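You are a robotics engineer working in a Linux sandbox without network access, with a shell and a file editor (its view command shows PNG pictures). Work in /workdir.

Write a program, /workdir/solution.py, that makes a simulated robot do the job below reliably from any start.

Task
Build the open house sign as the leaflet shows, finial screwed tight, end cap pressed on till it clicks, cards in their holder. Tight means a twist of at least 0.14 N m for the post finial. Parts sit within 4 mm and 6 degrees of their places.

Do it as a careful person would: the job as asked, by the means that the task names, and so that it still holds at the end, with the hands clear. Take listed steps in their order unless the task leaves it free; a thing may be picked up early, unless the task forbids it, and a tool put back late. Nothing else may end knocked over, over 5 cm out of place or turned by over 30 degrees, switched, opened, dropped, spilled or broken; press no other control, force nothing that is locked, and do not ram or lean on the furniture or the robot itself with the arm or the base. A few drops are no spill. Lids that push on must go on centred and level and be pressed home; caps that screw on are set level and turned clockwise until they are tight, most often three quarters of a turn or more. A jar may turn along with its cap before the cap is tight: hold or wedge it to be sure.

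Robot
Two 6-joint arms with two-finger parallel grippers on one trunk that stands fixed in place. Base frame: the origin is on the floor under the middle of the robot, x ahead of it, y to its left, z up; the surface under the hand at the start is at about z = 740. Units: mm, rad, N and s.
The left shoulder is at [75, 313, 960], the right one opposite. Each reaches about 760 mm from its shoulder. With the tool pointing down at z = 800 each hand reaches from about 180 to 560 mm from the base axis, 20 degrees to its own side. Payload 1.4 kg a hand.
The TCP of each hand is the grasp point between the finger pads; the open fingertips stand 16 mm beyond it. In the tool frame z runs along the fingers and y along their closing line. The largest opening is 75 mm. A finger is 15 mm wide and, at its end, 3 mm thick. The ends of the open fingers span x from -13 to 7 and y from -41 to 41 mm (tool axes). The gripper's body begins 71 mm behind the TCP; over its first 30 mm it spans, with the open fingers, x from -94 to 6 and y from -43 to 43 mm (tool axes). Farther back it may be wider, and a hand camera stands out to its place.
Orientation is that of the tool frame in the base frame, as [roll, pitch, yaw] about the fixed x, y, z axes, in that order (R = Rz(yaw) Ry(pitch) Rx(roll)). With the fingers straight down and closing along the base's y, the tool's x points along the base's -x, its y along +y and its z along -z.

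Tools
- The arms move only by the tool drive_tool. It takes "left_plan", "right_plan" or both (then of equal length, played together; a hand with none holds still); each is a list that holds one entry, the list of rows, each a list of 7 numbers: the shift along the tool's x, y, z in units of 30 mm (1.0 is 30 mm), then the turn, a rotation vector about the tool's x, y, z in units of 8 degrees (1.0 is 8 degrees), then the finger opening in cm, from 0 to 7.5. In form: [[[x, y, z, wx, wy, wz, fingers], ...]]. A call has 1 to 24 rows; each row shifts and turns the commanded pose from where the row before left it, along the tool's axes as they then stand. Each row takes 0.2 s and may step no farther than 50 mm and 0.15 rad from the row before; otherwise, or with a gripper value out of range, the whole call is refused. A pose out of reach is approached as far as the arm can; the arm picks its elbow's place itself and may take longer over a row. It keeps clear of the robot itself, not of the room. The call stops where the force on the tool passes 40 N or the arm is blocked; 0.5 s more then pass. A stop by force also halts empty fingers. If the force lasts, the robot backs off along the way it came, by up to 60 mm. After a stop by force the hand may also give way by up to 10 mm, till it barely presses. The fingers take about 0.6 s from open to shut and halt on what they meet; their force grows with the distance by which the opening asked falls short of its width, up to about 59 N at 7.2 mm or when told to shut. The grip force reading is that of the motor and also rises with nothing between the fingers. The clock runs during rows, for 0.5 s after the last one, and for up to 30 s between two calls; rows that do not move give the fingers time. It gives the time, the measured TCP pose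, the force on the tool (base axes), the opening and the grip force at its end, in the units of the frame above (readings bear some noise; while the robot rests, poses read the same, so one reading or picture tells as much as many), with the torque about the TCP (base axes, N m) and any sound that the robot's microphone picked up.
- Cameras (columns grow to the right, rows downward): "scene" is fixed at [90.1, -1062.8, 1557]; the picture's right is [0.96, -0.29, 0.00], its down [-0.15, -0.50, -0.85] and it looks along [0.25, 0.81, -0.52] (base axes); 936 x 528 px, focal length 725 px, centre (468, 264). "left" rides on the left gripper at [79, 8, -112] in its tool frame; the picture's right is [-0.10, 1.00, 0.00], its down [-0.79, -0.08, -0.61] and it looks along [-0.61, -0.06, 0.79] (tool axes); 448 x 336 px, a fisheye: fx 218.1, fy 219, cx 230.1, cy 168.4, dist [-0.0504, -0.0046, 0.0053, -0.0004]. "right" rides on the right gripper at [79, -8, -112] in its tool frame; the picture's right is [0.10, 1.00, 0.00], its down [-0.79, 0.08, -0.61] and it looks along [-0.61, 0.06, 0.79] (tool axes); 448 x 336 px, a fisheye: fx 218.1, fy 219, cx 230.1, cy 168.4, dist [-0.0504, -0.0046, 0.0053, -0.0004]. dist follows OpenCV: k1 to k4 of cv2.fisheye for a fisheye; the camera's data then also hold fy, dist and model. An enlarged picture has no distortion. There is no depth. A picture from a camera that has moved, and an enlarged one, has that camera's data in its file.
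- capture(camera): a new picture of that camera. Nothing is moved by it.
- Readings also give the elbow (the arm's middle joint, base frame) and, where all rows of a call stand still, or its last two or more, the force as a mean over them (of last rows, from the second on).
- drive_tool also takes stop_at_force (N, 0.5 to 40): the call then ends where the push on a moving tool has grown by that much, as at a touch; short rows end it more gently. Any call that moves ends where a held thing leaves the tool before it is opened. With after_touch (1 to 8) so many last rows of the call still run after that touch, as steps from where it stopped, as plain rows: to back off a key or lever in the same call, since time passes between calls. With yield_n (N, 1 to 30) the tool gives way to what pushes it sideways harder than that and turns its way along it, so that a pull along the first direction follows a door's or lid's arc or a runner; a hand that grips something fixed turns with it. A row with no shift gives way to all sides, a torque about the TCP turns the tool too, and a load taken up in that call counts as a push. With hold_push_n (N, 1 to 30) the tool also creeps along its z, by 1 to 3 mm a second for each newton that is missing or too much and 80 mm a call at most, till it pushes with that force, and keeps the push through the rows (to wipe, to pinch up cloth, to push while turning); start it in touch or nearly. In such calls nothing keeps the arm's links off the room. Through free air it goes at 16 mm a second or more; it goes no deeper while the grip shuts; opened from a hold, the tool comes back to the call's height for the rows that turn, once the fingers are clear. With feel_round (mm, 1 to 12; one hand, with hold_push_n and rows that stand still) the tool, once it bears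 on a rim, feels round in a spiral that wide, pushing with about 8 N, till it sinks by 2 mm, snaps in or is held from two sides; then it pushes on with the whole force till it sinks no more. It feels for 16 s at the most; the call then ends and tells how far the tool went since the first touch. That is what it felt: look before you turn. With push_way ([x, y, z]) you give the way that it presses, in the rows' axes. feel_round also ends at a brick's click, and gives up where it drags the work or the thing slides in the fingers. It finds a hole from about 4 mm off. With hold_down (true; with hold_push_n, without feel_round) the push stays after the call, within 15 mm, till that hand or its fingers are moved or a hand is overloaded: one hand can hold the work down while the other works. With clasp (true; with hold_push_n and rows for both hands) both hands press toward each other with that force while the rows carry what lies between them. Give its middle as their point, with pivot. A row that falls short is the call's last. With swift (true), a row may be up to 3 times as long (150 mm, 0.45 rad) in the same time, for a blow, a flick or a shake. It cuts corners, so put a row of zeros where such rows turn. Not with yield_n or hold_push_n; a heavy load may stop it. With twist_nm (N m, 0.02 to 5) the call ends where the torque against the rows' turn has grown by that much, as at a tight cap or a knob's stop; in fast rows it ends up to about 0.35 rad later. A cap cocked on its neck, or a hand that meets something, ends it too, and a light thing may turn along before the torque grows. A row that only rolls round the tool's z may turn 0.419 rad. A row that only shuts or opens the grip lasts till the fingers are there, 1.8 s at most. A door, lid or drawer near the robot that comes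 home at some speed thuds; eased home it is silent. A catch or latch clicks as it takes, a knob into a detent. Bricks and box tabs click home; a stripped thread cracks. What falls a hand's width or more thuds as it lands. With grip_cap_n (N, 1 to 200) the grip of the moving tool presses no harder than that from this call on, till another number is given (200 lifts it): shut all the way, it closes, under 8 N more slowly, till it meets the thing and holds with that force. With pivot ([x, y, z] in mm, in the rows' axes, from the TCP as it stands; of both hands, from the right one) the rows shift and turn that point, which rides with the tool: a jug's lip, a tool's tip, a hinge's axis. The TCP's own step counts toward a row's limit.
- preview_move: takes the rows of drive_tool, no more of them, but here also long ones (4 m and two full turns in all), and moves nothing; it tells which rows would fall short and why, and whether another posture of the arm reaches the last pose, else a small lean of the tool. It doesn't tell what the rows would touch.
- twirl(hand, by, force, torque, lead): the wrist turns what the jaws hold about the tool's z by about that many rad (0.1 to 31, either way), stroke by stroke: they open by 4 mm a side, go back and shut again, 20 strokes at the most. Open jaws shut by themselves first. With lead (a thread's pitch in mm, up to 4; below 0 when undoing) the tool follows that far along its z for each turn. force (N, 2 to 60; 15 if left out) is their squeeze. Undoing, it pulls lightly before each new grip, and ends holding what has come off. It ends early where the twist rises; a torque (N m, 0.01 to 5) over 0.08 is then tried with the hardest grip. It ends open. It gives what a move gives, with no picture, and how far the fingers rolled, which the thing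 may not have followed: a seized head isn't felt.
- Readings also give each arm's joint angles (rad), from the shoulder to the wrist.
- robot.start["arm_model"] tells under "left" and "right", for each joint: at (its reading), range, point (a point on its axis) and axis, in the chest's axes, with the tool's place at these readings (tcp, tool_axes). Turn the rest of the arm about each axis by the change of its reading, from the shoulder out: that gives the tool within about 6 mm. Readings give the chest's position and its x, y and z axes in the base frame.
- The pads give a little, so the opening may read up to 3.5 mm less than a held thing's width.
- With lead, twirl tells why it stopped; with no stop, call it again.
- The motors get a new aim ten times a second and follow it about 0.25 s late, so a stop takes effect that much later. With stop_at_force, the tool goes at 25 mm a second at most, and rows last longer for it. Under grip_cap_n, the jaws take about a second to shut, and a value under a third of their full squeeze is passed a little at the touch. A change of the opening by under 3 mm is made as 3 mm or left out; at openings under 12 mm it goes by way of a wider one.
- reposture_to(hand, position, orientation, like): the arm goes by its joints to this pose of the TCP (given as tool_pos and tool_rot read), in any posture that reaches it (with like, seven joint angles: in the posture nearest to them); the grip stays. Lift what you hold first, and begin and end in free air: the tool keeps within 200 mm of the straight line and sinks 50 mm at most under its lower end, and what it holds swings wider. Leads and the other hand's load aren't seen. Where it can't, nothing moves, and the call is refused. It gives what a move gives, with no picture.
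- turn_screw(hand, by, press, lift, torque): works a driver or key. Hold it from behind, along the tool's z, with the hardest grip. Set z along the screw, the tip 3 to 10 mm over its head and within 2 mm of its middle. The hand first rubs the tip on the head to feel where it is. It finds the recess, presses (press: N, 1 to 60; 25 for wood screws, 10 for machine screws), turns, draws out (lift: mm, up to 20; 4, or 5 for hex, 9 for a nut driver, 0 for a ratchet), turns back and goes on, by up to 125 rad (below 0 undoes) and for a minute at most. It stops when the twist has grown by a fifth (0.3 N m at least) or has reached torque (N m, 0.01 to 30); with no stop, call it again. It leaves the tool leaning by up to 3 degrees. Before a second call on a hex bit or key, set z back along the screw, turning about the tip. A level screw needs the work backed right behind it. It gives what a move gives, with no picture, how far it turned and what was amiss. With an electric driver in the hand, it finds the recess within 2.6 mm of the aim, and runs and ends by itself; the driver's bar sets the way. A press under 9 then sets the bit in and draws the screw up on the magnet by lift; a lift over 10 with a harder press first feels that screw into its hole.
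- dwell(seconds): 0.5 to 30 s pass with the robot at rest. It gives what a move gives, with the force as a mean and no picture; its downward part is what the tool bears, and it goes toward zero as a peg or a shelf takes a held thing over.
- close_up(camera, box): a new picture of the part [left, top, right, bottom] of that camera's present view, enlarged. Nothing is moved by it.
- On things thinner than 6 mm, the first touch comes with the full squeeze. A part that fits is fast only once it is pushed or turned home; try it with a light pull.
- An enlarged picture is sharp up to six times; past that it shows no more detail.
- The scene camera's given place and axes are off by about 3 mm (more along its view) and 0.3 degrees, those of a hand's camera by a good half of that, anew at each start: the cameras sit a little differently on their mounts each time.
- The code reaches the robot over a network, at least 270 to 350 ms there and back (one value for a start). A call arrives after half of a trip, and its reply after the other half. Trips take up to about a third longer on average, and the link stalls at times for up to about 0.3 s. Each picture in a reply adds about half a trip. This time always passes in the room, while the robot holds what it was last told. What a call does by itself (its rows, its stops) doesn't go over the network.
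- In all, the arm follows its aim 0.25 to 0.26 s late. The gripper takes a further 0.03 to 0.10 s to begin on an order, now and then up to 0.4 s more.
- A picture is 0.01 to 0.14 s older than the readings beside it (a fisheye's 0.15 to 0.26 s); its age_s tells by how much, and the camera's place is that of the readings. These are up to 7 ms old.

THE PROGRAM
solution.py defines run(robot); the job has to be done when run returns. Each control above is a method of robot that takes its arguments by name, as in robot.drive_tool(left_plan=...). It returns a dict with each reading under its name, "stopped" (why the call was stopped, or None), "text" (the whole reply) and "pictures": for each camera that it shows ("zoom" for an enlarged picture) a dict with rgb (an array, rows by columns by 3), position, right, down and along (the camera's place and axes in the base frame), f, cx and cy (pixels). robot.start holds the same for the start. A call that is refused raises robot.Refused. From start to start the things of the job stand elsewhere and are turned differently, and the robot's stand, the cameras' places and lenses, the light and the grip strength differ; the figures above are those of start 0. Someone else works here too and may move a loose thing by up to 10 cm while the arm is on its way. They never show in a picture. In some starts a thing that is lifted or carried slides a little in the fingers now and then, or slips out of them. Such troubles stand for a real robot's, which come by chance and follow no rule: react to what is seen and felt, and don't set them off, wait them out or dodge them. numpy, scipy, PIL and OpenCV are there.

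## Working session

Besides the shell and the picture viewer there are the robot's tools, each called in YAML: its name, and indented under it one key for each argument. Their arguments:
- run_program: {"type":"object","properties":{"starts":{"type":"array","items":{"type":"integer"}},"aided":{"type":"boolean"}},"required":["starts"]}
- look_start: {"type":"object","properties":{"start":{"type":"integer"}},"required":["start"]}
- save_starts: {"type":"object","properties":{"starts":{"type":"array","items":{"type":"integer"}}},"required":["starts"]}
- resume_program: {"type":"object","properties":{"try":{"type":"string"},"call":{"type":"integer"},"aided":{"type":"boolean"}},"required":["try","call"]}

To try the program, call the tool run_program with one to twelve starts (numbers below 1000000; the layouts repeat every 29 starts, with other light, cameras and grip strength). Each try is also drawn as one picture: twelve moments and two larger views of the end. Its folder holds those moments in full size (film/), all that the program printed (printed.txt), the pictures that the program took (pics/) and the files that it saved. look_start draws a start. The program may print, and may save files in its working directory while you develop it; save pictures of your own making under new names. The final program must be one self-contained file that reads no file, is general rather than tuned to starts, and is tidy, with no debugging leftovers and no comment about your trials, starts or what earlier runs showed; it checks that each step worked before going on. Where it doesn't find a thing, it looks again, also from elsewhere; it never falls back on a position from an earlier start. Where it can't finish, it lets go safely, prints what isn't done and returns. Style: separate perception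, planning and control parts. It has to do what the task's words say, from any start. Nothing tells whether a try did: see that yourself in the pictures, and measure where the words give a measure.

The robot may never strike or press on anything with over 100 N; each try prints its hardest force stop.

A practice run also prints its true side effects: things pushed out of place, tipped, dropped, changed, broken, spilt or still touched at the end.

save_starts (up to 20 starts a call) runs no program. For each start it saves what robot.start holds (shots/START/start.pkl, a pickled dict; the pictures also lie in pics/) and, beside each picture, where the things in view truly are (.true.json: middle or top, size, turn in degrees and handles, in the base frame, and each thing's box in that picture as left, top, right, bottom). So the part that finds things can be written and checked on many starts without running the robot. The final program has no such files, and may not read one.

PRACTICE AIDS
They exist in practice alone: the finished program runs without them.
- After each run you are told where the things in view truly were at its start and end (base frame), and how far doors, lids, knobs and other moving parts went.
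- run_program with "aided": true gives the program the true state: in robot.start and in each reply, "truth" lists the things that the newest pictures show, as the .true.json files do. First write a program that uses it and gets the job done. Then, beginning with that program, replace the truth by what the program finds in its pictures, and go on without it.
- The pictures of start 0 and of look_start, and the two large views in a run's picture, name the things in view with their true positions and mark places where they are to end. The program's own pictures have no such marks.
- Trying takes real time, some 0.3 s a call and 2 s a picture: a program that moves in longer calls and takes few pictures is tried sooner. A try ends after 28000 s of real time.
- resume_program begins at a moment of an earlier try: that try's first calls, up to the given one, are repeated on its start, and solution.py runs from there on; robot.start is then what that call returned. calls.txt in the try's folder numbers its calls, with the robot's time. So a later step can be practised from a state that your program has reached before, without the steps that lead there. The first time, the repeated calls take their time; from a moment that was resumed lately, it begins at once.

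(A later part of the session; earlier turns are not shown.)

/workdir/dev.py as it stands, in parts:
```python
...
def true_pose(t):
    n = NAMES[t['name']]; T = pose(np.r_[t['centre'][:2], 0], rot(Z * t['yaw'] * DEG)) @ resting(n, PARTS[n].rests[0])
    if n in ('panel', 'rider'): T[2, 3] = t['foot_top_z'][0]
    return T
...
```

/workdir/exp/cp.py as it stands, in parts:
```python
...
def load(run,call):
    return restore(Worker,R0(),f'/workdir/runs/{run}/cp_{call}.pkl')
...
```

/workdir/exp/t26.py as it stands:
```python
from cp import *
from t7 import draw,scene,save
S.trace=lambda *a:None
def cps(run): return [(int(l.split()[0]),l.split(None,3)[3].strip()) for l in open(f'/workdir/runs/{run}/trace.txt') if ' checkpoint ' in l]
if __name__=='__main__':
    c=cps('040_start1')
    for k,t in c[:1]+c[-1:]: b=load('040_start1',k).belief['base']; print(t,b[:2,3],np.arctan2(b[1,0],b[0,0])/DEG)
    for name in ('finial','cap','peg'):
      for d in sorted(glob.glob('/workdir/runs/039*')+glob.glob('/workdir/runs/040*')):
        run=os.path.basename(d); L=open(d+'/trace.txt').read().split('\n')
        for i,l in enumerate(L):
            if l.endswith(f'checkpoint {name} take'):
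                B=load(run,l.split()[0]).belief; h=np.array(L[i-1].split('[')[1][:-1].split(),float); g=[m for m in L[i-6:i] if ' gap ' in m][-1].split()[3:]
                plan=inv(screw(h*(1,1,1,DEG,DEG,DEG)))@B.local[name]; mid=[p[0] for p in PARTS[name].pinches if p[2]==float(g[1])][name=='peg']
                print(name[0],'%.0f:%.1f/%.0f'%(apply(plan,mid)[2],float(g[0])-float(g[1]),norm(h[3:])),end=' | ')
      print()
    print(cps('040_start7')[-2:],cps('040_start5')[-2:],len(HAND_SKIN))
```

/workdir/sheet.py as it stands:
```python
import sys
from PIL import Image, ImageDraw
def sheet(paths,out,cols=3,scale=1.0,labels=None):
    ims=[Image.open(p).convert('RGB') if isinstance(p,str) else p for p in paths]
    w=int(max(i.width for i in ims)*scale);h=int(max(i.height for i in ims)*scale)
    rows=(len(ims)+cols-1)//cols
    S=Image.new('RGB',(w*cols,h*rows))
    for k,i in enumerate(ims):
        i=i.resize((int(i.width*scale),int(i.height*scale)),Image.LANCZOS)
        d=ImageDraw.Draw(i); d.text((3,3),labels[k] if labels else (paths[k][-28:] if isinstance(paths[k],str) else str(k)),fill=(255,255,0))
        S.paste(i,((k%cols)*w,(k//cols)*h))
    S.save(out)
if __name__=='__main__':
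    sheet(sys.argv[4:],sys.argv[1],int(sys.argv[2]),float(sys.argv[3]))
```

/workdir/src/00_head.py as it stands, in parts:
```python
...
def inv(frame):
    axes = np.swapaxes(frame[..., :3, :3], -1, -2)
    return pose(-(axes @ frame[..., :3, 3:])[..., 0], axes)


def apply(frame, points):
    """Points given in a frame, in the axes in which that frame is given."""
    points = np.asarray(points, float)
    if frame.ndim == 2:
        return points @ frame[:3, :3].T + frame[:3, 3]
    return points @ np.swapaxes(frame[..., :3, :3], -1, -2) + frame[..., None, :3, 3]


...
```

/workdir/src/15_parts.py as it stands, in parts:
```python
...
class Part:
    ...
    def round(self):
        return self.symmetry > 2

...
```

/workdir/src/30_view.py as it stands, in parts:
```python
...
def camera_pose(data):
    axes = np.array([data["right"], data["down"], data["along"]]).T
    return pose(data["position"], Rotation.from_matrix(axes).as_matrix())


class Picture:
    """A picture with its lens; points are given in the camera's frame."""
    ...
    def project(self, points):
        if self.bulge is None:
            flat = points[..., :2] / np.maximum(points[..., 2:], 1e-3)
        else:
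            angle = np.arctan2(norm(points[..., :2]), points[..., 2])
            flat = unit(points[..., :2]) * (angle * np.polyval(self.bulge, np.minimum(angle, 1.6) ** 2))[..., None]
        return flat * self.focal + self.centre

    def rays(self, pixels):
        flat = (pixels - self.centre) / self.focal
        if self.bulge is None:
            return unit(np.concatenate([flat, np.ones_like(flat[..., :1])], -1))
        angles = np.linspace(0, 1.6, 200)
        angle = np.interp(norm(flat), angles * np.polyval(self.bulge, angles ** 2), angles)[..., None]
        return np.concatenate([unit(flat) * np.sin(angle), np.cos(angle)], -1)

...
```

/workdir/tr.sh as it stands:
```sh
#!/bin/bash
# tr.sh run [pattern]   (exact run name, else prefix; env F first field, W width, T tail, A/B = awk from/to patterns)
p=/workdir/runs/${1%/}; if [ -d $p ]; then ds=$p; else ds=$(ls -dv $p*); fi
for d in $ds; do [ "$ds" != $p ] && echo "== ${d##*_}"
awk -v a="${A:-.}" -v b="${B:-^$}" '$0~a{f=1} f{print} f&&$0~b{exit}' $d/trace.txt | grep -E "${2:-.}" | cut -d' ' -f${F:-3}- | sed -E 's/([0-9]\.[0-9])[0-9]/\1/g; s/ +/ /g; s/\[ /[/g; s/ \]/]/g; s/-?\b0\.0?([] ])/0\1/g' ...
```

```bash
cd /workdir && cat mocks.sh ms.sh; cat exp/mock.py
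```

```text
#!/bin/bash
# mocks.sh layouts...   (uses a private copy of the build)
cd /workdir; mkdir -p /tmp/mk; { cat src/*.py dev.py; echo "CP=None;TODO=STEPS;ATTEMPTS=${AT:-2}"; cat exp/r1.py; } > /tmp/mk/solution.py
printf '%s\n' "$@" | OMP_NUM_THREADS=1 OPENBLAS_NUM_THREADS=1 SOL=/tmp/mk xargs -P2 -I{} sh -c "python3 exp/mock.py {} $PARTS > /tmp/mk/{}.log 2>&1"
#!/bin/bash
# ms.sh prefix: one line per try with its troubles
for d in $(ls -dv /workdir/runs/$1*); do echo "${d##*/} $(tail -1 $d/trace.txt | cut -d' ' -f2) $(grep -c PLACED $d/trace.txt) $(grep -E 'END|TROUBLE' $d/trace.txt | cut -d' ' -f3- | sed -E 's/TROUBLE (the )?//; s/no way is found to bring the (.*) to its place/NOWAY \1/; s/a move was stopped.*(left the tool).*/DROP/; s/a move was stopped.*(limit).*/FORCE/' | uniq -c | sed -E 's/^ *1 //; s/^ *//' | tr '\n' '|' | cut -c1-${W:-230})"; done
"""offline stand-in: python3 exp/mock.py layout [eyes] [parts...]"""
import sys,os,pickle,json,glob,types; sys.path.insert(0,os.environ.get('SOL','/workdir'))
import solution as S
from solution import *
dense=functools.cache(lambda n:PARTS[n].shape.skin(lambda p:2))
S.Glide.aside=property(lambda g:norm(g.miss(g.depth))*(g.depth<-1 or g.part is None))
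class Mock:
    class Refused(Exception): pass
    def __init__(s,k):
        s.start=pickle.load(open(f'/workdir/shots/{k}/start.pkl','rb')); tr={}
        for f in glob.glob(f'/workdir/shots/{k}/pics/*.true.json'):
            j=json.load(open(f))
            for t in (j if isinstance(j,list) else j['things']):
                if t['name'] in NAMES: tr[NAMES[t['name']]]=t
        s.start['truth']=list(tr.values()); s.W={n:true_pose(t) for n,t in tr.items()}
        if 'leaflet' not in s.W: s.W['leaflet']=pickle.load(open('/workdir/exp/leaf.pkl','rb')).get(k,pose(np.r_[s.W['base'][:2,3]+(290,-240),0],rot(-Z*np.pi/2))@resting('leaflet',UPRIGHT))
        s.B=RobotBelief(s.start); s.K={h:Kinematics(h,s.start) for h in SIDES}; s.r={k:v for k,v in s.start.items() if k not in('pictures','truth')}
        s.aim={h:s.K[h].tool(s.B.q[h]) for h in SIDES}; s.held={}; s.posting=set(); s.note=''; s.n=0; s.events={}; s.turn=0
        s.tone={c:Picture(d).table_tone for c,d in s.start['pictures'].items()}
    def reply(s,stop=None):
        s.n+=1
        if s.n in s.events: s.events.pop(s.n)(s)
        out={**s.r,'stopped':stop,'text':'chest axes'+s.note}; s.note=''; return out
    def setq(s,h):
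        K=s.K[h]; q=K.solve(s.aim[h])[0]; r=np.zeros(7); r[K.READ_INDEX]=q*K.signs+K.READ_ZERO
        s.r[h+'_joint angles']=r.tolist(); s.B.read(s.r)
        if h in s.held: n,g=s.held[h]; s.W[n]=s.B[h]@g
    def reposture_to(s,hand,position,orientation,like):
        s.aim[hand]=pose(position,Rotation.from_euler('xyz',orientation).as_matrix()); s.setq(hand); return s.reply()
    def dwell(s,seconds): return s.reply()
    def seat(s,n): return s.W[n] if n=='base' else s.seat(PARTS[n].host)@PARTS[n].seat
    def drive_tool(s,**k):
        stop=None
        for h in SIDES:
            if h+'_plan' not in k: continue
            rows=np.array(k[h+'_plan'][0]); assert len(rows)<=24 and norm(rows[:,:3]).max()*30<50 and norm(rows[:,3:6]).max()*8*DEG<.15
            if s.turn>20 and 'twist_nm' in k: rows=rows[:1]
            for r in rows: s.aim[h]=s.aim[h]@screw(r[:6]*np.r_[30,30,30,[8*DEG]*3])
            f0=s.W['finial']; T0=s.B[h]; s.setq(h); o=rows[-1,6]*10; T=s.B[h]
            if o>1 or h in s.held: s.posting.discard(h)
            if h in s.posting and len(k)<3 and 'left_plan' not in k or h in s.posting and 'right_plan' not in k:
                b0=s.W['base']; D=nudged(b0,difference(T@inv(T0)@b0,b0)*(1,1,0,0,0,1))@inv(b0)
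                for n in [n for n in s.W if n=='base' or PARTS[n].host and norm((s.seat(n)-s.W[n])[:3,3])<30]: s.W[n]=D@s.W[n]
            if h in s.held and o>s.r[h+'_finger_gap']+.5:
                n=s.held.pop(h)[0]
                if not(PARTS[n].host and norm((s.seat(n)-s.W[n])[:3,3])<30): s.W[n]=shifted(s.W[n],Z*(740-apply(s.W[n],PARTS[n].shape.vertices)[:,2].min()))
                else:
                    s.W[n]=max(s.seat(n)@PARTS[n].turns,key=lambda e:(e*s.W[n])[:3,:3].sum())
                    if n=='finial': s.W[n]=shifted(s.W[n],max(0,3-s.turn/6.28)*Z)
            if h not in s.held:
                was=s.r[h+'_finger_gap']; s.r[h+'_finger_gap']=o
                for n,F in s.W.items() if o<1 else ():
                    if n in('leaflet','base','rack') or norm((F-T)[:3,3])>250: continue
                    P=apply(inv(T)@F,dense(n)); P=P[(P[:,0]<6)&(P[:,0]>P[:,2]-21)&(P[:,2]>-6)&(P[:,2]<16)&(abs(P[:,1])<was/2+2),1]
                    if len(P):
                        if not PARTS[n].round and not(n=='post' and F[2,2]>.9):
                            L=max((g*F[:3,:3]@p[1] for p in PARTS[n].pinches for g in(1,-1)),key=lambda l:l@T[:3,1]); F=turned(F,swing(L,T[:3,1]),T[:3,3])
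                            P=apply(inv(T)@F,dense(n)); P=P[(P[:,0]<6)&(P[:,0]>P[:,2]-21)&(P[:,2]>-6)&(P[:,2]<16)&(abs(P[:,1])<was/2+2),1]
                        s.r[h+'_finger_gap']=np.ptp(P)-.5
                        if n!='post' or F[2,2]<.9 or F[2,3]>755: s.held[h]=(n,inv(T)@F)
                        else: s.posting.add(h)
            n=s.held.get(h,[0])[0]
            if n=='cap' and norm((s.seat(n)-s.W[n])[:3,3])<14: s.note='\nheard: snap'
            if n=='finial' and norm((s.seat(n)-s.W[n])[:3,3])<8:
                s.turn-=difference(s.W[n],f0)[5]
                if s.turn>20 and 'twist_nm' in k: stop='the torque grew'
        s.B.read(s.r); return s.reply(stop)
    def render(s,camera,d,F):
        p=Picture(d); h,w=p.rgb.shape[:2]; px=np.stack(np.meshgrid(np.arange(0,w,2)+.5,np.arange(0,h,2)+.5),-1)
        things=surroundings(s.W)+[b for x in SIDES for b in s.B.bodies(x,x!=camera)]
        paint=cast([(a,inv(F)@b) for a,b in things],p.rays(px).reshape(-1,3))[1].reshape(px.shape[:2])
        t=PALETTE[:,:2]+s.tone[camera][:2]; t[ANY]=t[BLACK]; c=np.c_[np.exp(t[:,0]),np.ones(10),np.exp(t[:,1])]; c*=(np.array([1,1.6,.45,1,1,.5,.7,.3,1.2,.3])*105/c.mean(1))[:,None]
        return {**d,'rgb':cv2.GaussianBlur(cv2.resize(c[paint],(w,h)),(0,0),.8)}
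    def capture(s,camera): return {'text':'','pictures':{camera:s.render(camera,s.start['pictures'][camera],s.B[camera+' camera'])}}
    def close_up(s,camera,box):
        L=Picture(s.start['pictures'][camera]); r=L.rays(np.reshape(box,(2,2))); r=r[:,:2]/r[:,2:]; f=448/np.abs(r[1]-r[0]).max(); c=224-f*r.mean(0)
        return {'text':'','pictures':{'zoom':s.render(camera,dict(rgb=np.full((448,448,3),99),f=f,cx=c[0],cy=c[1]),s.B[camera+' camera'])}}
def oracle(m):
    def follow(e,views,names,*a,**k):
        n=names[0]; B=e.belief; T=max(m.W[n]@PARTS[n].turns,key=lambda x:(x*B[n])[:3,:3].sum())
        if norm((T-B[n])[:3,3])>20: return False
        B.local[n]=inv(B[B.parent[n]])@T; return True
    def find(e,n,*a,**k): e.belief.put(n,m.W[n],spread(1,1)); return True
    Worker.check_sign=lambda w,v,strict=True:[follow(w.eyes,v,[n]) for n in w.built][0]
    Worker.check_held=lambda w,n,h,v:follow(w.eyes,v,[n])
    Eyes.follow=follow; Eyes.find=find; Eyes.overview=Eyes.whole=lambda e,c:e.view_of(c,e.lenses[c]); Eyes.close=lambda *a:[]
if __name__=='__main__':
    k=int(sys.argv[1]); a=sys.argv[2:]; m=Mock(k); d=f'/workdir/runs/mock{k}'; os.makedirs(d,exist_ok=True); os.chdir(d)
    if a[:1]==['eyes']: a=a[1:]
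    else: oracle(m)
    S.TODO=a or STEPS; S.CP=None
    if os.environ.get('EV'): exec(os.environ['EV'])
    oi=Trouble.__init__; oc=Worker.__init__; W=[]
    def ci(w,r): oc(w,r); W.append(w)
    def ti(t,*a):
        oi(t,*a); W.append(0)
        if len(W)<4: pickle.dump((W[0].belief,W[0].built,S.DEV.get('fp')),open(f'tb{len(W)-1}.pkl','wb'))
    fp=S.find_path
    def fp2(*a): S.DEV['fp']=a; return fp(*a)
    Worker.__init__=ci; Trouble.__init__=ti; S.find_path=fp2
    S.run(m)
```

```bash
cd /workdir && python3 - <<'E'
import json,glob
N={'sign base': 'base', 'sign parts rack': 'rack', 'sign post': 'post', 'sign arm': 'arm', 'brass locking peg': 'peg',  'card holder': 'holder', 'sales card pack': 'cards', 'arm end cap': 'cap', 'post finial': 'finial', 'sign leaflet': 'leaf'}
for k in range(15,29):
    tr={}
    for f in glob.glob(f'shots/{k}/pics/*.true.json'):
        j=json.load(open(f))
        for t in (j if isinstance(j,list) else j['things']): tr[t['name']]=t
    print(k,' '.join('%s(%d,%d,%d)'%(N[n],*tr[n]['centre'][:2],tr[n]['yaw']) if n in tr else N[n]+'?' for n in N),[n for n in tr if n not in N and 'panel' not in n and 'rider' not in n])
E
timeout 570 ./mocks.sh 13 15 16 17 18 19 20 21; for k in 13 15 16 17 18 19 20 21; do ./ms.sh mock$k; done
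```

```text
15 base(470,25,-90) rack(558,323,-110) post(281,187,-95) arm(340,-146,-95) peg(406,198,-159) holder(421,-337,-170) cards(356,435,-31) cap(513,-216,-72) finial(582,-268,122) leaf? []
16 base(520,-75,-90) rack(561,222,-88) post(382,73,-99) arm(322,-207,-74) peg(435,275,-133) holder(712,-56,141) cards(464,137,98) cap(563,-286,9) finial(466,-344,-70) leaf? []
17 base(470,-25,-90) rack(525,267,-112) post(250,20,-79) arm(336,-200,-78) peg(386,213,-108) holder(557,-361,-36) cards(492,307,-112) cap(599,-60,150) finial(513,-263,-98) leaf? []
18 base(421,-173,-135) rack(636,61,-168) post(393,-63,-136) arm(234,-149,-139) peg(417,98,-94) holder(264,-388,-142) cards(686,-103,36) cap(254,-297,135) finial(448,-322,1) leaf(447,-536,-138) []
19 base? rack? post(361,27,-90) arm(378,-223,-86) peg(625,23,174) holder(545,-406,-9) cards(683,-59,-50) cap(599,-487,51) finial(313,-276,157) leaf? []
20 base(470,25,-90) rack(437,304,-91) post(304,153,-70) arm(294,-144,-70) peg(291,323,160) holder(476,-232,-107) cards(614,243,109) cap(414,-227,-109) finial(508,-340,93) leaf? []
21 base(491,-173,-135) rack(668,40,-162) post(474,27,-135) arm(294,-162,-146) peg(567,133,-2) holder(235,-340,-165) cards(404,29,25) cap(630,-352,51) finial(369,-388,-161) leaf(498,-584,-133) []
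22 base(491,-173,-135) rack(681,-30,-139) post(477,88,-130) arm(281,-163,-146) peg(609,44,34) holder(569,-272,-129) cards(536,51,-109) cap(214,-135,-48) finial(340,-2,70) leaf? []
23 base(520,-25,-90) rack(531,267,-88) post(364,131,-97) arm(360,-202,-84) peg(483,159,168) holder(285,-260,80) cards(355,346,42) cap(484,-293,128) finial(566,-242,-62) leaf? []
24 base(470,-25,-90) rack(464,290,-77) post(248,72,-95) arm(318,-65,-89) peg(353,-148,44) holder(479,-375,157) cards(691,162,47) cap(254,-185,15) finial(469,-237,-64) leaf? []
25 base(470,-175,-90) rack(444,123,-69) post(273,-102,-84) arm(325,-310,-90) peg(610,-55,-86) holder(484,-397,105) cards(617,75,-138) cap(379,-499,33) finial(344,-126,-103) leaf(720,-399,-105) []
26 base(470,-75,-90) rack(466,202,-107) post(291,100,-110) arm(312,-214,-96) peg(637,13,-103) holder(251,-251,85) cards(589,109,105) cap(602,-299,66) finial(382,-290,-114) leaf? []
27 base(520,-175,-90) rack(473,79,-94) post(276,-91,-91) arm(358,-241,-90) peg(523,-335,-155) holder(499,-433,-65) cards(693,29,93) cap(423,-514,-163) finial(358,-565,-103) leaf? []
28 base(470,-75,-90) rack(457,181,-91) post(322,52,-69) arm(286,-236,-75) peg(311,280,-112) holder(374,-465,0) cards(564,328,18) cap(483,-305,142) finial(391,-329,-149) leaf? []
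mock13 63s 0 2 post is another way round than it seemed|END undone ['post', 'arm', 'peg', 'panel', 'cap', 'rider', 'finial', 'holder', 'cards'] true |
mock15 52s 6 2 rider is another way round than it seemed|END undone ['rider', 'finial', 'holder', 'cards'] true |
mock16 87s 10 rider is another way round than it seemed|2 finial doesn't get tight|END undone ['finial', 'holder', 'cards'] true |
mock17 22s 1 2 arm is another way round than it seemed|END undone ['arm', 'peg', 'panel', 'cap', 'rider', 'finial', 'holder', 'cards'] true |
mock18 60s 0 2 post is another way round than it seemed|END undone ['post', 'arm', 'peg', 'panel', 'cap', 'rider', 'finial', 'holder', 'cards'] true |
mock20 47s 8 arm is another way round than it seemed|2 finial doesn't get tight|END undone ['finial', 'holder', 'cards'] true |
mock21 108s 1 post is another way round than it seemed|2 arm is another way round than it seemed|END undone ['arm', 'peg', 'panel', 'cap', 'rider', 'finial', 'holder', 'cards'] true |ls: cannot access '/workdir/runs/mock19*': No such file or directory
```

```bash
cd /workdir && timeout 575 ./mocks.sh 22 23 24 25 26 27 28; for k in 22 23 24 25 26 27 28; do ./ms.sh mock$k; done
```

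```text
mock22 85s 0 2 post is another way round than it seemed|END undone ['post', 'arm', 'peg', 'panel', 'cap', 'rider', 'finial', 'holder', 'cards'] true |
mock23 19s 0 2 post is another way round than it seemed|END undone ['post', 'arm', 'peg', 'panel', 'cap', 'rider', 'finial', 'holder', 'cards'] true |
mock24 24s 0 2 post is another way round than it seemed|END undone ['post', 'arm', 'peg', 'panel', 'cap', 'rider', 'finial', 'holder', 'cards'] true |
mock25 75s 10 arm is another way round than it seemed|rider is another way round than it seemed|END undone [] true |
mock26 86s 9 END undone [] true |
mock27 71s 1 2 arm is another way round than it seemed|END undone ['arm', 'peg', 'panel', 'cap', 'rider', 'finial', 'holder', 'cards'] true |
mock28 67s 9 END undone [] true |
```

```bash
cd /workdir && sed -i 's/    Eyes.follow=follow; /    Eyes.is_misread=lambda *a:False; Eyes.follow=follow; /' exp/mock.py && F=1 A="MOVE finial" H=25 ./tr.sh mock20 "MOVE|turn|height|stroke|released"; (./mocks.sh 18 21 22 13 15 17 23 24 27 > /dev/null 2>&1 &) ; python3 sheet.py v/a.png 2 0.9 shots/{18,19,21,22}/pics/000_scene.png
```

```text
184 36s MOVE finial take right 9.8 
191 37s MOVE finial place right 7.5 
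203 37s released at -6.3 1.9 2.3
205 38s stroke left 4.6 100.0 [-0.9 0 -0.3 9.]
208 39s height 3.0 ['-0.0', '0.0', '0.0'] true 
211 39s height 3.0 ['-0.0', '0.0', '0.0'] true 
213 39s height 3.0 ['-0.0', '0.0', '0.0'] true 
214 39s height 3.0 ['-0.0', '0.0', '0.0'] true 
216 39s turn 1 100.0 0 
220 39s turn 2 100.0 0 
224 39s turn 3 100.0 0 
226 39s height 3.0 ['-0.0', '0.0', '0.0'] true 
228 39s turn 4 100.0 0 
232 39s turn 5 100.0 0 
236 39s turn 6 100.0 0 
238 39s height 3.0 ['-0.0', '0.0', '0.0'] true 
240 39s turn 7 100.0 0 
244 39s turn 8 100.0 0 
248 39s turn 9 100.0 0 
250 39s height 3.0 ['-0.0', '0.0', '0.0'] true 
252 39s turn 10 100.0 0 
256 39s turn 11 100.0 0 
260 39s turn 12 100.0 0 
262 39s height 3.0 ['-0.0', '0.0', '0.0'] true 
264 39s turn 13 100.0 0 
```

View /workdir/v/a.png

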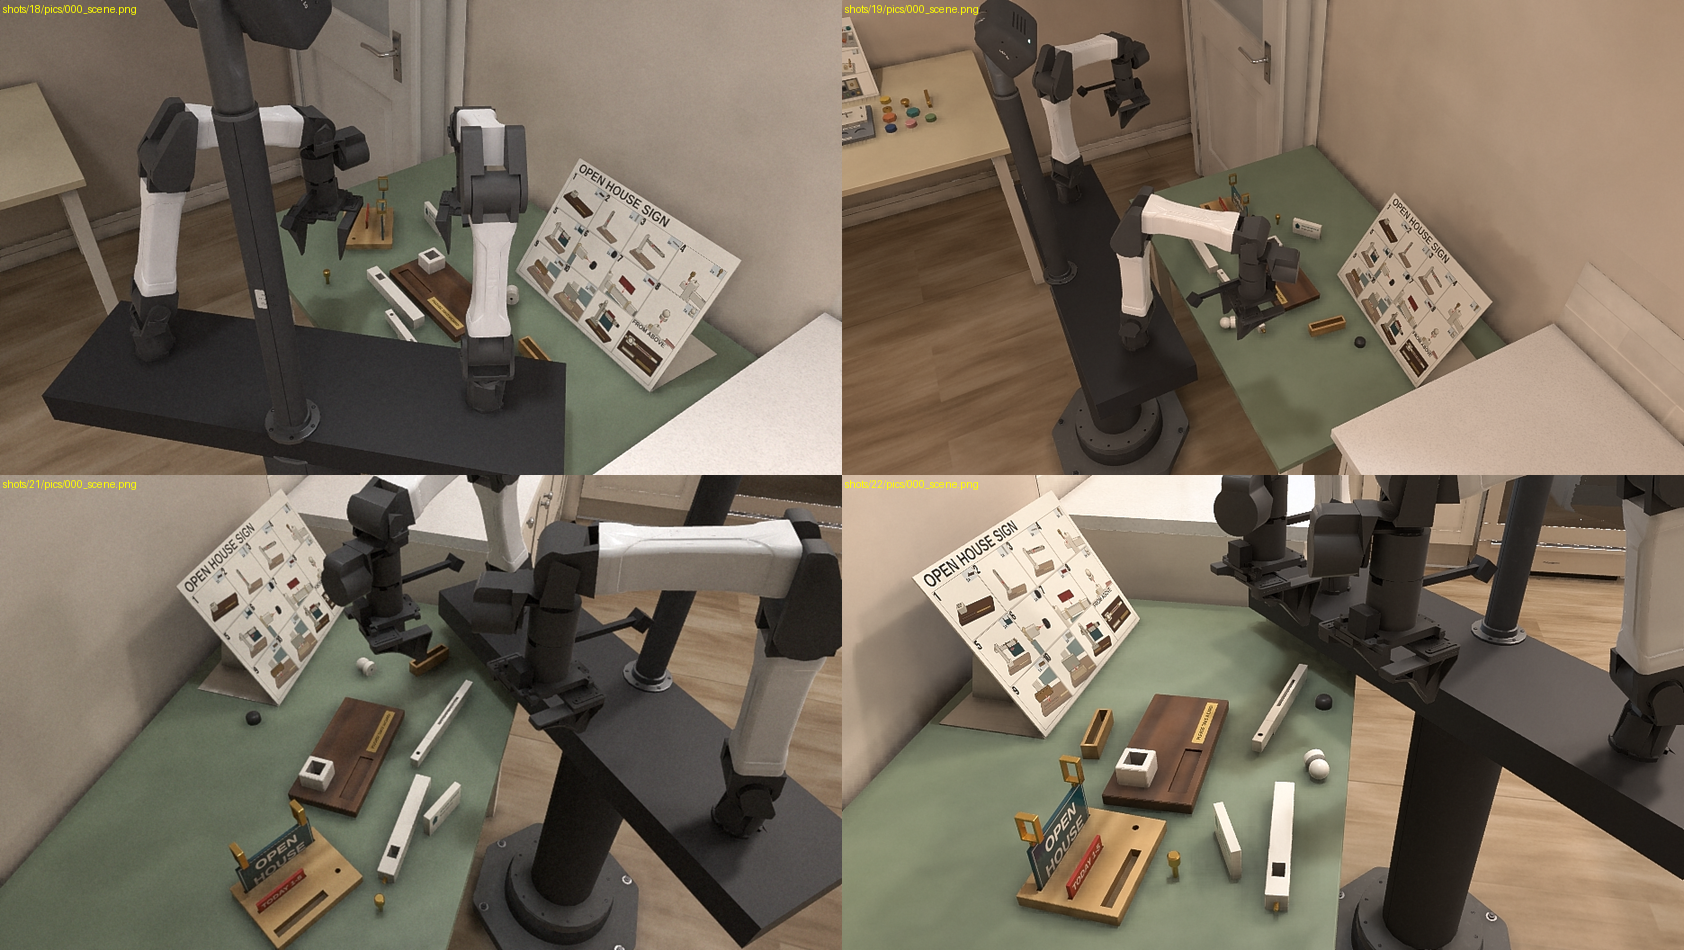

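```bash
cd /workdir && cat > exp/t47.py <<'E'
from t26 import *
out=[]
for k in (18,21,22,0,9,25):
    st=pickle.load(open(f'/workdir/shots/{k}/start.pkl','rb')); d=st['pictures']['scene']; P=Picture(d); tr={}
    for f in glob.glob(f'/workdir/shots/{k}/pics/*.true.json'):
        j=json.load(open(f))
        for t in (j if isinstance(j,list) else j['things']): tr[t['name']]=t
    T=inv(camera_pose(d))@true_pose(tr['sign base']); im=np.ascontiguousarray(np.array(d['rgb'],'u1'))
    def hit(px,z):
        o=inv(T)[:3,3]; r=inv(T)[:3,:3]@P.rays(np.array(px,float)); return (o+r*(z-o[2])/r[2]).round()
    def line(a,b,c):
        p=apply(T,np.linspace(a,b,60)); p=P.project(p[p[:,2]>50]); cv2.polylines(im,[p.astype('i4')],False,c,1)
    for a,b in (((-550,-250,0),(550,-250,0)),((-550,430,0),(550,430,0)),((550,-250,0),(550,430,0)),((-550,-250,0),(-550,430,0))): line(a,b,(255,255,0))
    for a,b in (((580,-150,160),(580,450,160)),((580,-150,160),(1200,-150,160)),((580,450,160),(1200,450,160))): line(a,b,(255,0,0))
    out.append(im)
cv2.imwrite('/workdir/v/a.png',np.vstack([np.hstack(out[i:i+2]) for i in (0,2,4)])[...,::-1])
E
cd exp; python3 t47.py; cd ..; cat src/37_find.py src/52_path.py; grep -n "STAND" src/20_kin.py
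```

```text
# ======================================================================================
# Perception: guessing where a part is from its colour and bulk
# ======================================================================================

CELL = 3.0
CELLS = np.stack(np.meshgrid(np.arange(120, 960, CELL), np.arange(-750, 620, CELL), [0], indexing="ij"), -1)


def pattern(name, lying):
    """Heights, and weights for the cells there: above 0 within a part's paint, below 0 round it."""
    part, painted = PARTS[name], Shape()
    for hull in itertools.compress(part.shape.hulls, np.equal(part.shape.paints, part.paint)):
        painted.solid(apply(lying, hull), part.paint)
    half = int(norm(painted.vertices[:, :2]).max() / CELL) + 10
    steps = CELL * np.arange(-half, half + 1)
    if name == "leaflet":  # it hides what lies behind it, so only its foot tells
        along, behind = np.meshgrid(np.abs(steps) - painted.high[0], steps - painted.low[1], indexing="ij")
        strip = np.abs(behind - 20) < 20
        heights, zones = [TABLE_TOP], [(1, strip & (along < 0)), (-0.4, strip & (np.abs(along - 16) < 12)),
                                       (-0.6, (along < 25) & (np.abs(behind + 14) < 12))]
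    else:
        heights = painted.low[2] + np.ptp(painted.vertices[:, 2]) * np.array([0.2, 0.55, 0.9, 1]) + (0, 0, 0, 9)
        around = np.stack(np.meshgrid(steps, steps, heights, indexing="ij"), -1)
        distance = painted.distance(around.reshape(-1, 3)).reshape(around.shape[:-1])
        zones = [(1, distance < 0.6), (-0.8, (distance > 4) & (distance < 17))]
    return heights, sum(weight * zone / zone.sum() for weight, zone in zones).astype(np.float32)


class Scan:
    """What whole pictures show over the table, beyond the things at known poses."""

    def __init__(self, belief, views, poses):
        self.layers = []
        for view in views:
            coarse = np.stack(np.meshgrid(*(np.arange(1, size, 3) for size in view.picture.size)), -1)
            far, known = cast(view.things(belief, poses), view.picture.rays(coarse).reshape(-1, 3))
            far = np.where(known == GREEN, 1e4, np.minimum(far, 1e4)).reshape(coarse.shape[:2]) * view.picture.shows(coarse)
            self.layers.append((view.picture, inv(belief[view.camera]), far, known.reshape(far.shape)))
        green = self.presence(GREEN, [TABLE_TOP])[..., 0] > 0.5
        patches = ndimage.label(ndimage.binary_opening(green, iterations=3))[0]
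        large = np.isin(patches, np.flatnonzero(np.bincount(patches.ravel()) > 1500)[1:])
        beyond = np.ones(green.shape, np.uint8)
        if large.any():
            cv2.fillConvexPoly(beyond, cv2.convexHull(np.argwhere(large)[:, ::-1]), 0)
        self.off_table = CELL * ndimage.distance_transform_edt(beyond)

    def presence(self, paint, heights):
        """From 0 to 1, for each cell at given heights: how well all pictures that see it show a paint there."""
        points = (CELLS + np.outer(heights, Z)).astype(np.float32)
        total, weight = 0.3 * np.log(0.15), 0.3
        for picture, back, far, known in self.layers:
            seen = apply(back.astype(np.float32), points.reshape(len(points), -1, 3))
            pixels = picture.project(seen).astype(np.float32)
            likeness = picture.likeness(picture.rgb, GREEN)
            if paint != GREEN:
                likeness, far = picture.likeness(picture.rgb, paint) * (1 - likeness), far * (known != paint)
            visible = cv2.remap(far, pixels / 3, None, cv2.INTER_NEAREST) > norm(seen)
            total += visible * np.log(0.03 + cv2.remap(likeness, pixels, None, cv2.INTER_LINEAR))
            weight += visible
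        return np.exp(total / weight).reshape(points.shape[:-1]).astype(np.float32)

    def guesses(self, name, rest, raised, count):
        """The likeliest poses of a part that rests in a given way, so far above the table; best first, as (merit, pose)."""
        part, lying = PARTS[name], shifted(resting(name, rest), raised * Z)
        heights, weights = pattern(name, lying)
        half, extent = len(weights) // 2, np.abs(apply(lying, part.shape.vertices)).max(0) + 10
        found = np.pad(self.presence(part.paint, heights), ((half, half), (half, half), (0, 0)))
        step = 360 if part.round and abs(rest[2, 2]) > 0.99 else int(np.clip(700 / part.shape.radius, 3, 20))
        yaws = range(*(part.yaws if rest is part.rests[0] else (0, 360)), step)
        turns = (cv2.warpAffine(weights, cv2.getRotationMatrix2D((half, half), yaw, 1), weights.shape[:2]) for yaw in yaws)
        merits = np.array([cv2.matchTemplate(found, turn, cv2.TM_CCORR) for turn in turns])
        best, out = merits.max(0) * (self.off_table < part.shape.radius / 4), []
        for _ in range(count):
            i, j = np.unravel_index(best.argmax(), best.shape)
            out.append((best[i, j], pose(CELLS[i, j, 0], rot(yaws[merits[:, i, j].argmax()] * DEG * Z)) @ lying))
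            best[(np.abs(apply(lying @ inv(out[-1][1]), CELLS[:, :, 0])) < extent).all(-1)] = -1
        return out


# ======================================================================================
# Planning: paths and viewpoints
# ======================================================================================

MIRRORS = {"left": np.ones(6), "right": np.array([-1, 1, 1, 1, -1, -1])}
PARKED = {side: mirror * (0.35, -0.35, -0.1, 1.35, 0, 0) for side, mirror in MIRRORS.items()}
LOOKOUTS = {side: mirror * [(-0.15, 0.6, -0.35, 1.5, 0.55, 1.65), (-1.0, 0.55, -0.4, 1.2, 0.55, 1.9),
                            (-0.7, -0.05, 0.2, 1.35, 0.2, -0.6)] for side, mirror in MIRRORS.items()}
JOINT_LEVERS = np.array([450, 450, 380, 250, 190, 110])  # about how far the hand goes for a radian of each joint
CLUTTER = Space([(TABLE[0], pose(70 * Z))])              # loose things may have been moved anywhere below this


def joint_line(start, end, step):
    return np.linspace(start, end, int(norm((end - start) * JOINT_LEVERS) / step) + 2)


def escapes(arm, q, random):
    """Postures that lie on straight ways up and back from a given one."""
    tool = arm.tool(q)
    ways = unit(random.uniform(0.2, 1, (24, 2)) @ [Z, -tool[:3, 2]] + random.normal(0, (1, 1, 0.2), (24, 3)))
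    found, room = arm.solve(shifted(tool, np.vstack([step * ways for step in (25, 60, 120, 200)])))
    return found[room > 0.03]


def cheapest_chain(nodes, free):
    """The shortest chain from the first posture to the second whose links are all free, or None."""
    spans = norm((nodes[:, None] - nodes) * JOINT_LEVERS)
    lengths, tried = np.full(spans.shape, np.inf), np.eye(len(nodes), dtype=bool)
    is_sound = functools.cache(lambda a, b: free(joint_line(nodes[a], nodes[b], 8)).all())
    for end in (1, 0) * 4:
        reached = np.isfinite(dijkstra(lengths, indices=end))
        outer = np.flatnonzero(~reached)
        inner = np.where(reached & ~tried, spans, np.inf)[outer].argmin(1)
        outer, inner = (each[~tried[outer, inner]] for each in (outer, inner))
        tried[outer, inner] = tried[inner, outer] = True
        for share in (0.5, 0.1, 0.25, 0.75, 0.04, 0.9, 0.17, 0.37, 0.62):
            keep = free(nodes[inner] + share * (nodes[outer] - nodes[inner]))
            outer, inner = outer[keep], inner[keep]
        lengths[outer, inner] = lengths[inner, outer] = spans[outer, inner] + 20
        while (before := dijkstra(lengths, indices=1, return_predecessors=True)[1])[0] >= 0:
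            chain = [0]
            while chain[-1] != 1 and is_sound(chain[-1], before[chain[-1]]):
                chain.append(before[chain[-1]])
            if chain[-1] == 1:
                return list(nodes[cut_short(chain, is_sound)[1:]])
            lengths[chain[-1], before[chain[-1]]] = lengths[before[chain[-1]], chain[-1]] = np.inf
    return None


def cut_short(chain, is_sound):
    far = max((k for k in range(1, len(chain)) if is_sound(chain[0], chain[k])), default=0)
    return chain[:1] + (cut_short(chain[far:], is_sound) if far else [])


def find_path(arm, space, gap, load, start, goal):
    """Joint waypoints that keep well clear of everything, except close to both ends; None if there are none.

    A load is not swung out wide of the ground between the ends, so that it stays over the table.
    """
    def clearances(q):
        return np.stack([each.of_arm(arm, q, gap, load) for each in (space, CLUTTER)], 1)

    def free(q, care):
        places = arm.tool(q)[:, :3, 3]
        away = norm(places[:, None] - end_places)
        needed = np.minimum((end_clearances - (5 - 4 * care, 6) + care * away[..., None] * (0.1, 0.2)).min(1), (5 + 9 * care, 0))
        wide = (places - np.clip(places, np.minimum(end_places.min(0), 380), end_places.max(0)))[:, :2]
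        return (clearances(q) >= needed).all(1) & (care * norm(wide) * bool(load) < 60)

    ends, random = np.array([start, goal]), np.random.default_rng(0)
    end_clearances, end_places = clearances(ends), arm.tool(ends)[:, :3, 3]
    if free(joint_line(start, goal, 8), 1).all():
        return [goal]
    for count, care in ((120, 1), (200, 0.6), (400, 0.2)):
        shares = np.clip(random.uniform(-0.4, 1.4, (count, 1)), 0, 1)
        scales = random.choice((0.08, 0.2, 0.5), (count, 1))
        nodes = start + shares * (goal - start) + scales * random.normal((0, -0.9, -0.4, 0, 0, 0), 0.7, (count, 6))
        nodes = np.vstack([np.clip(nodes, arm.low + 0.05, arm.high - 0.05), *(escapes(arm, end, random) for end in ends)])
        if chain := cheapest_chain(np.vstack([ends, nodes[free(nodes, care)]]), functools.partial(free, care=care)):
            return chain
    return None


def gazes(mount, eyes, targets, rolls):
    """Tool poses that put a hand's camera at eyes and show targets in the half of its picture free of fingers."""
    ahead = unit(np.asarray(targets, float) - eyes)
    sideways = unit(np.cross(ahead, -X - Z))
    axes = np.stack([np.cross(sideways, ahead), sideways, ahead], -1) @ axis_turns(2, rolls) @ rot(Y * 14 * DEG)
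    return pose(eyes, axes) @ pose(-mount[:3, 3])


def viewpoints(belief, side, spots, hiding, keep_off, liking, reach=(170, 330)):
    """Joint angles, best first, from which a hand's camera sees spots.

    hiding may hide the spots, keep_off must not be touched, liking rates unit directions toward the camera.
    """
    arm, random, centre = belief.arms[side], np.random.default_rng(1), spots.mean(0)
    ways = unit(random.normal(size=(6000, 3)))
    distances = reach[0] + (reach[1] - reach[0]) * random.exponential(0.6, len(ways))
    eyes = centre + ways * distances[:, None]
    q, room = arm.solve(gazes(belief.local[f"{side} camera"], eyes, centre, random.uniform(-2.2, 2.2, len(ways))))
    q, ways, distances, eyes = (values[room > 0.08] for values in (q, ways, distances, eyes))
    seen = np.mean([cast([(shape, shifted(frame, -spot)) for shape, frame in hiding], unit(eyes - spot))[0] > distances
                    for spot in spots], 0)
    merit = 4 * seen + liking(ways) - distances / 220 - norm((q - belief.q[side]) * JOINT_LEVERS) / 2500
    q = q[np.argsort(-merit)[:300]]
    return q[(Space(keep_off).of_arm(arm, q, WIDEST) >= AMPLE - 3) & (CLUTTER.of_arm(arm, q, WIDEST) > 0)]


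40:STAND = (boxes(((-140, -490, 0), (170, 490, 860)), ((-140, -490, 860), (130, 490, 900)),
```

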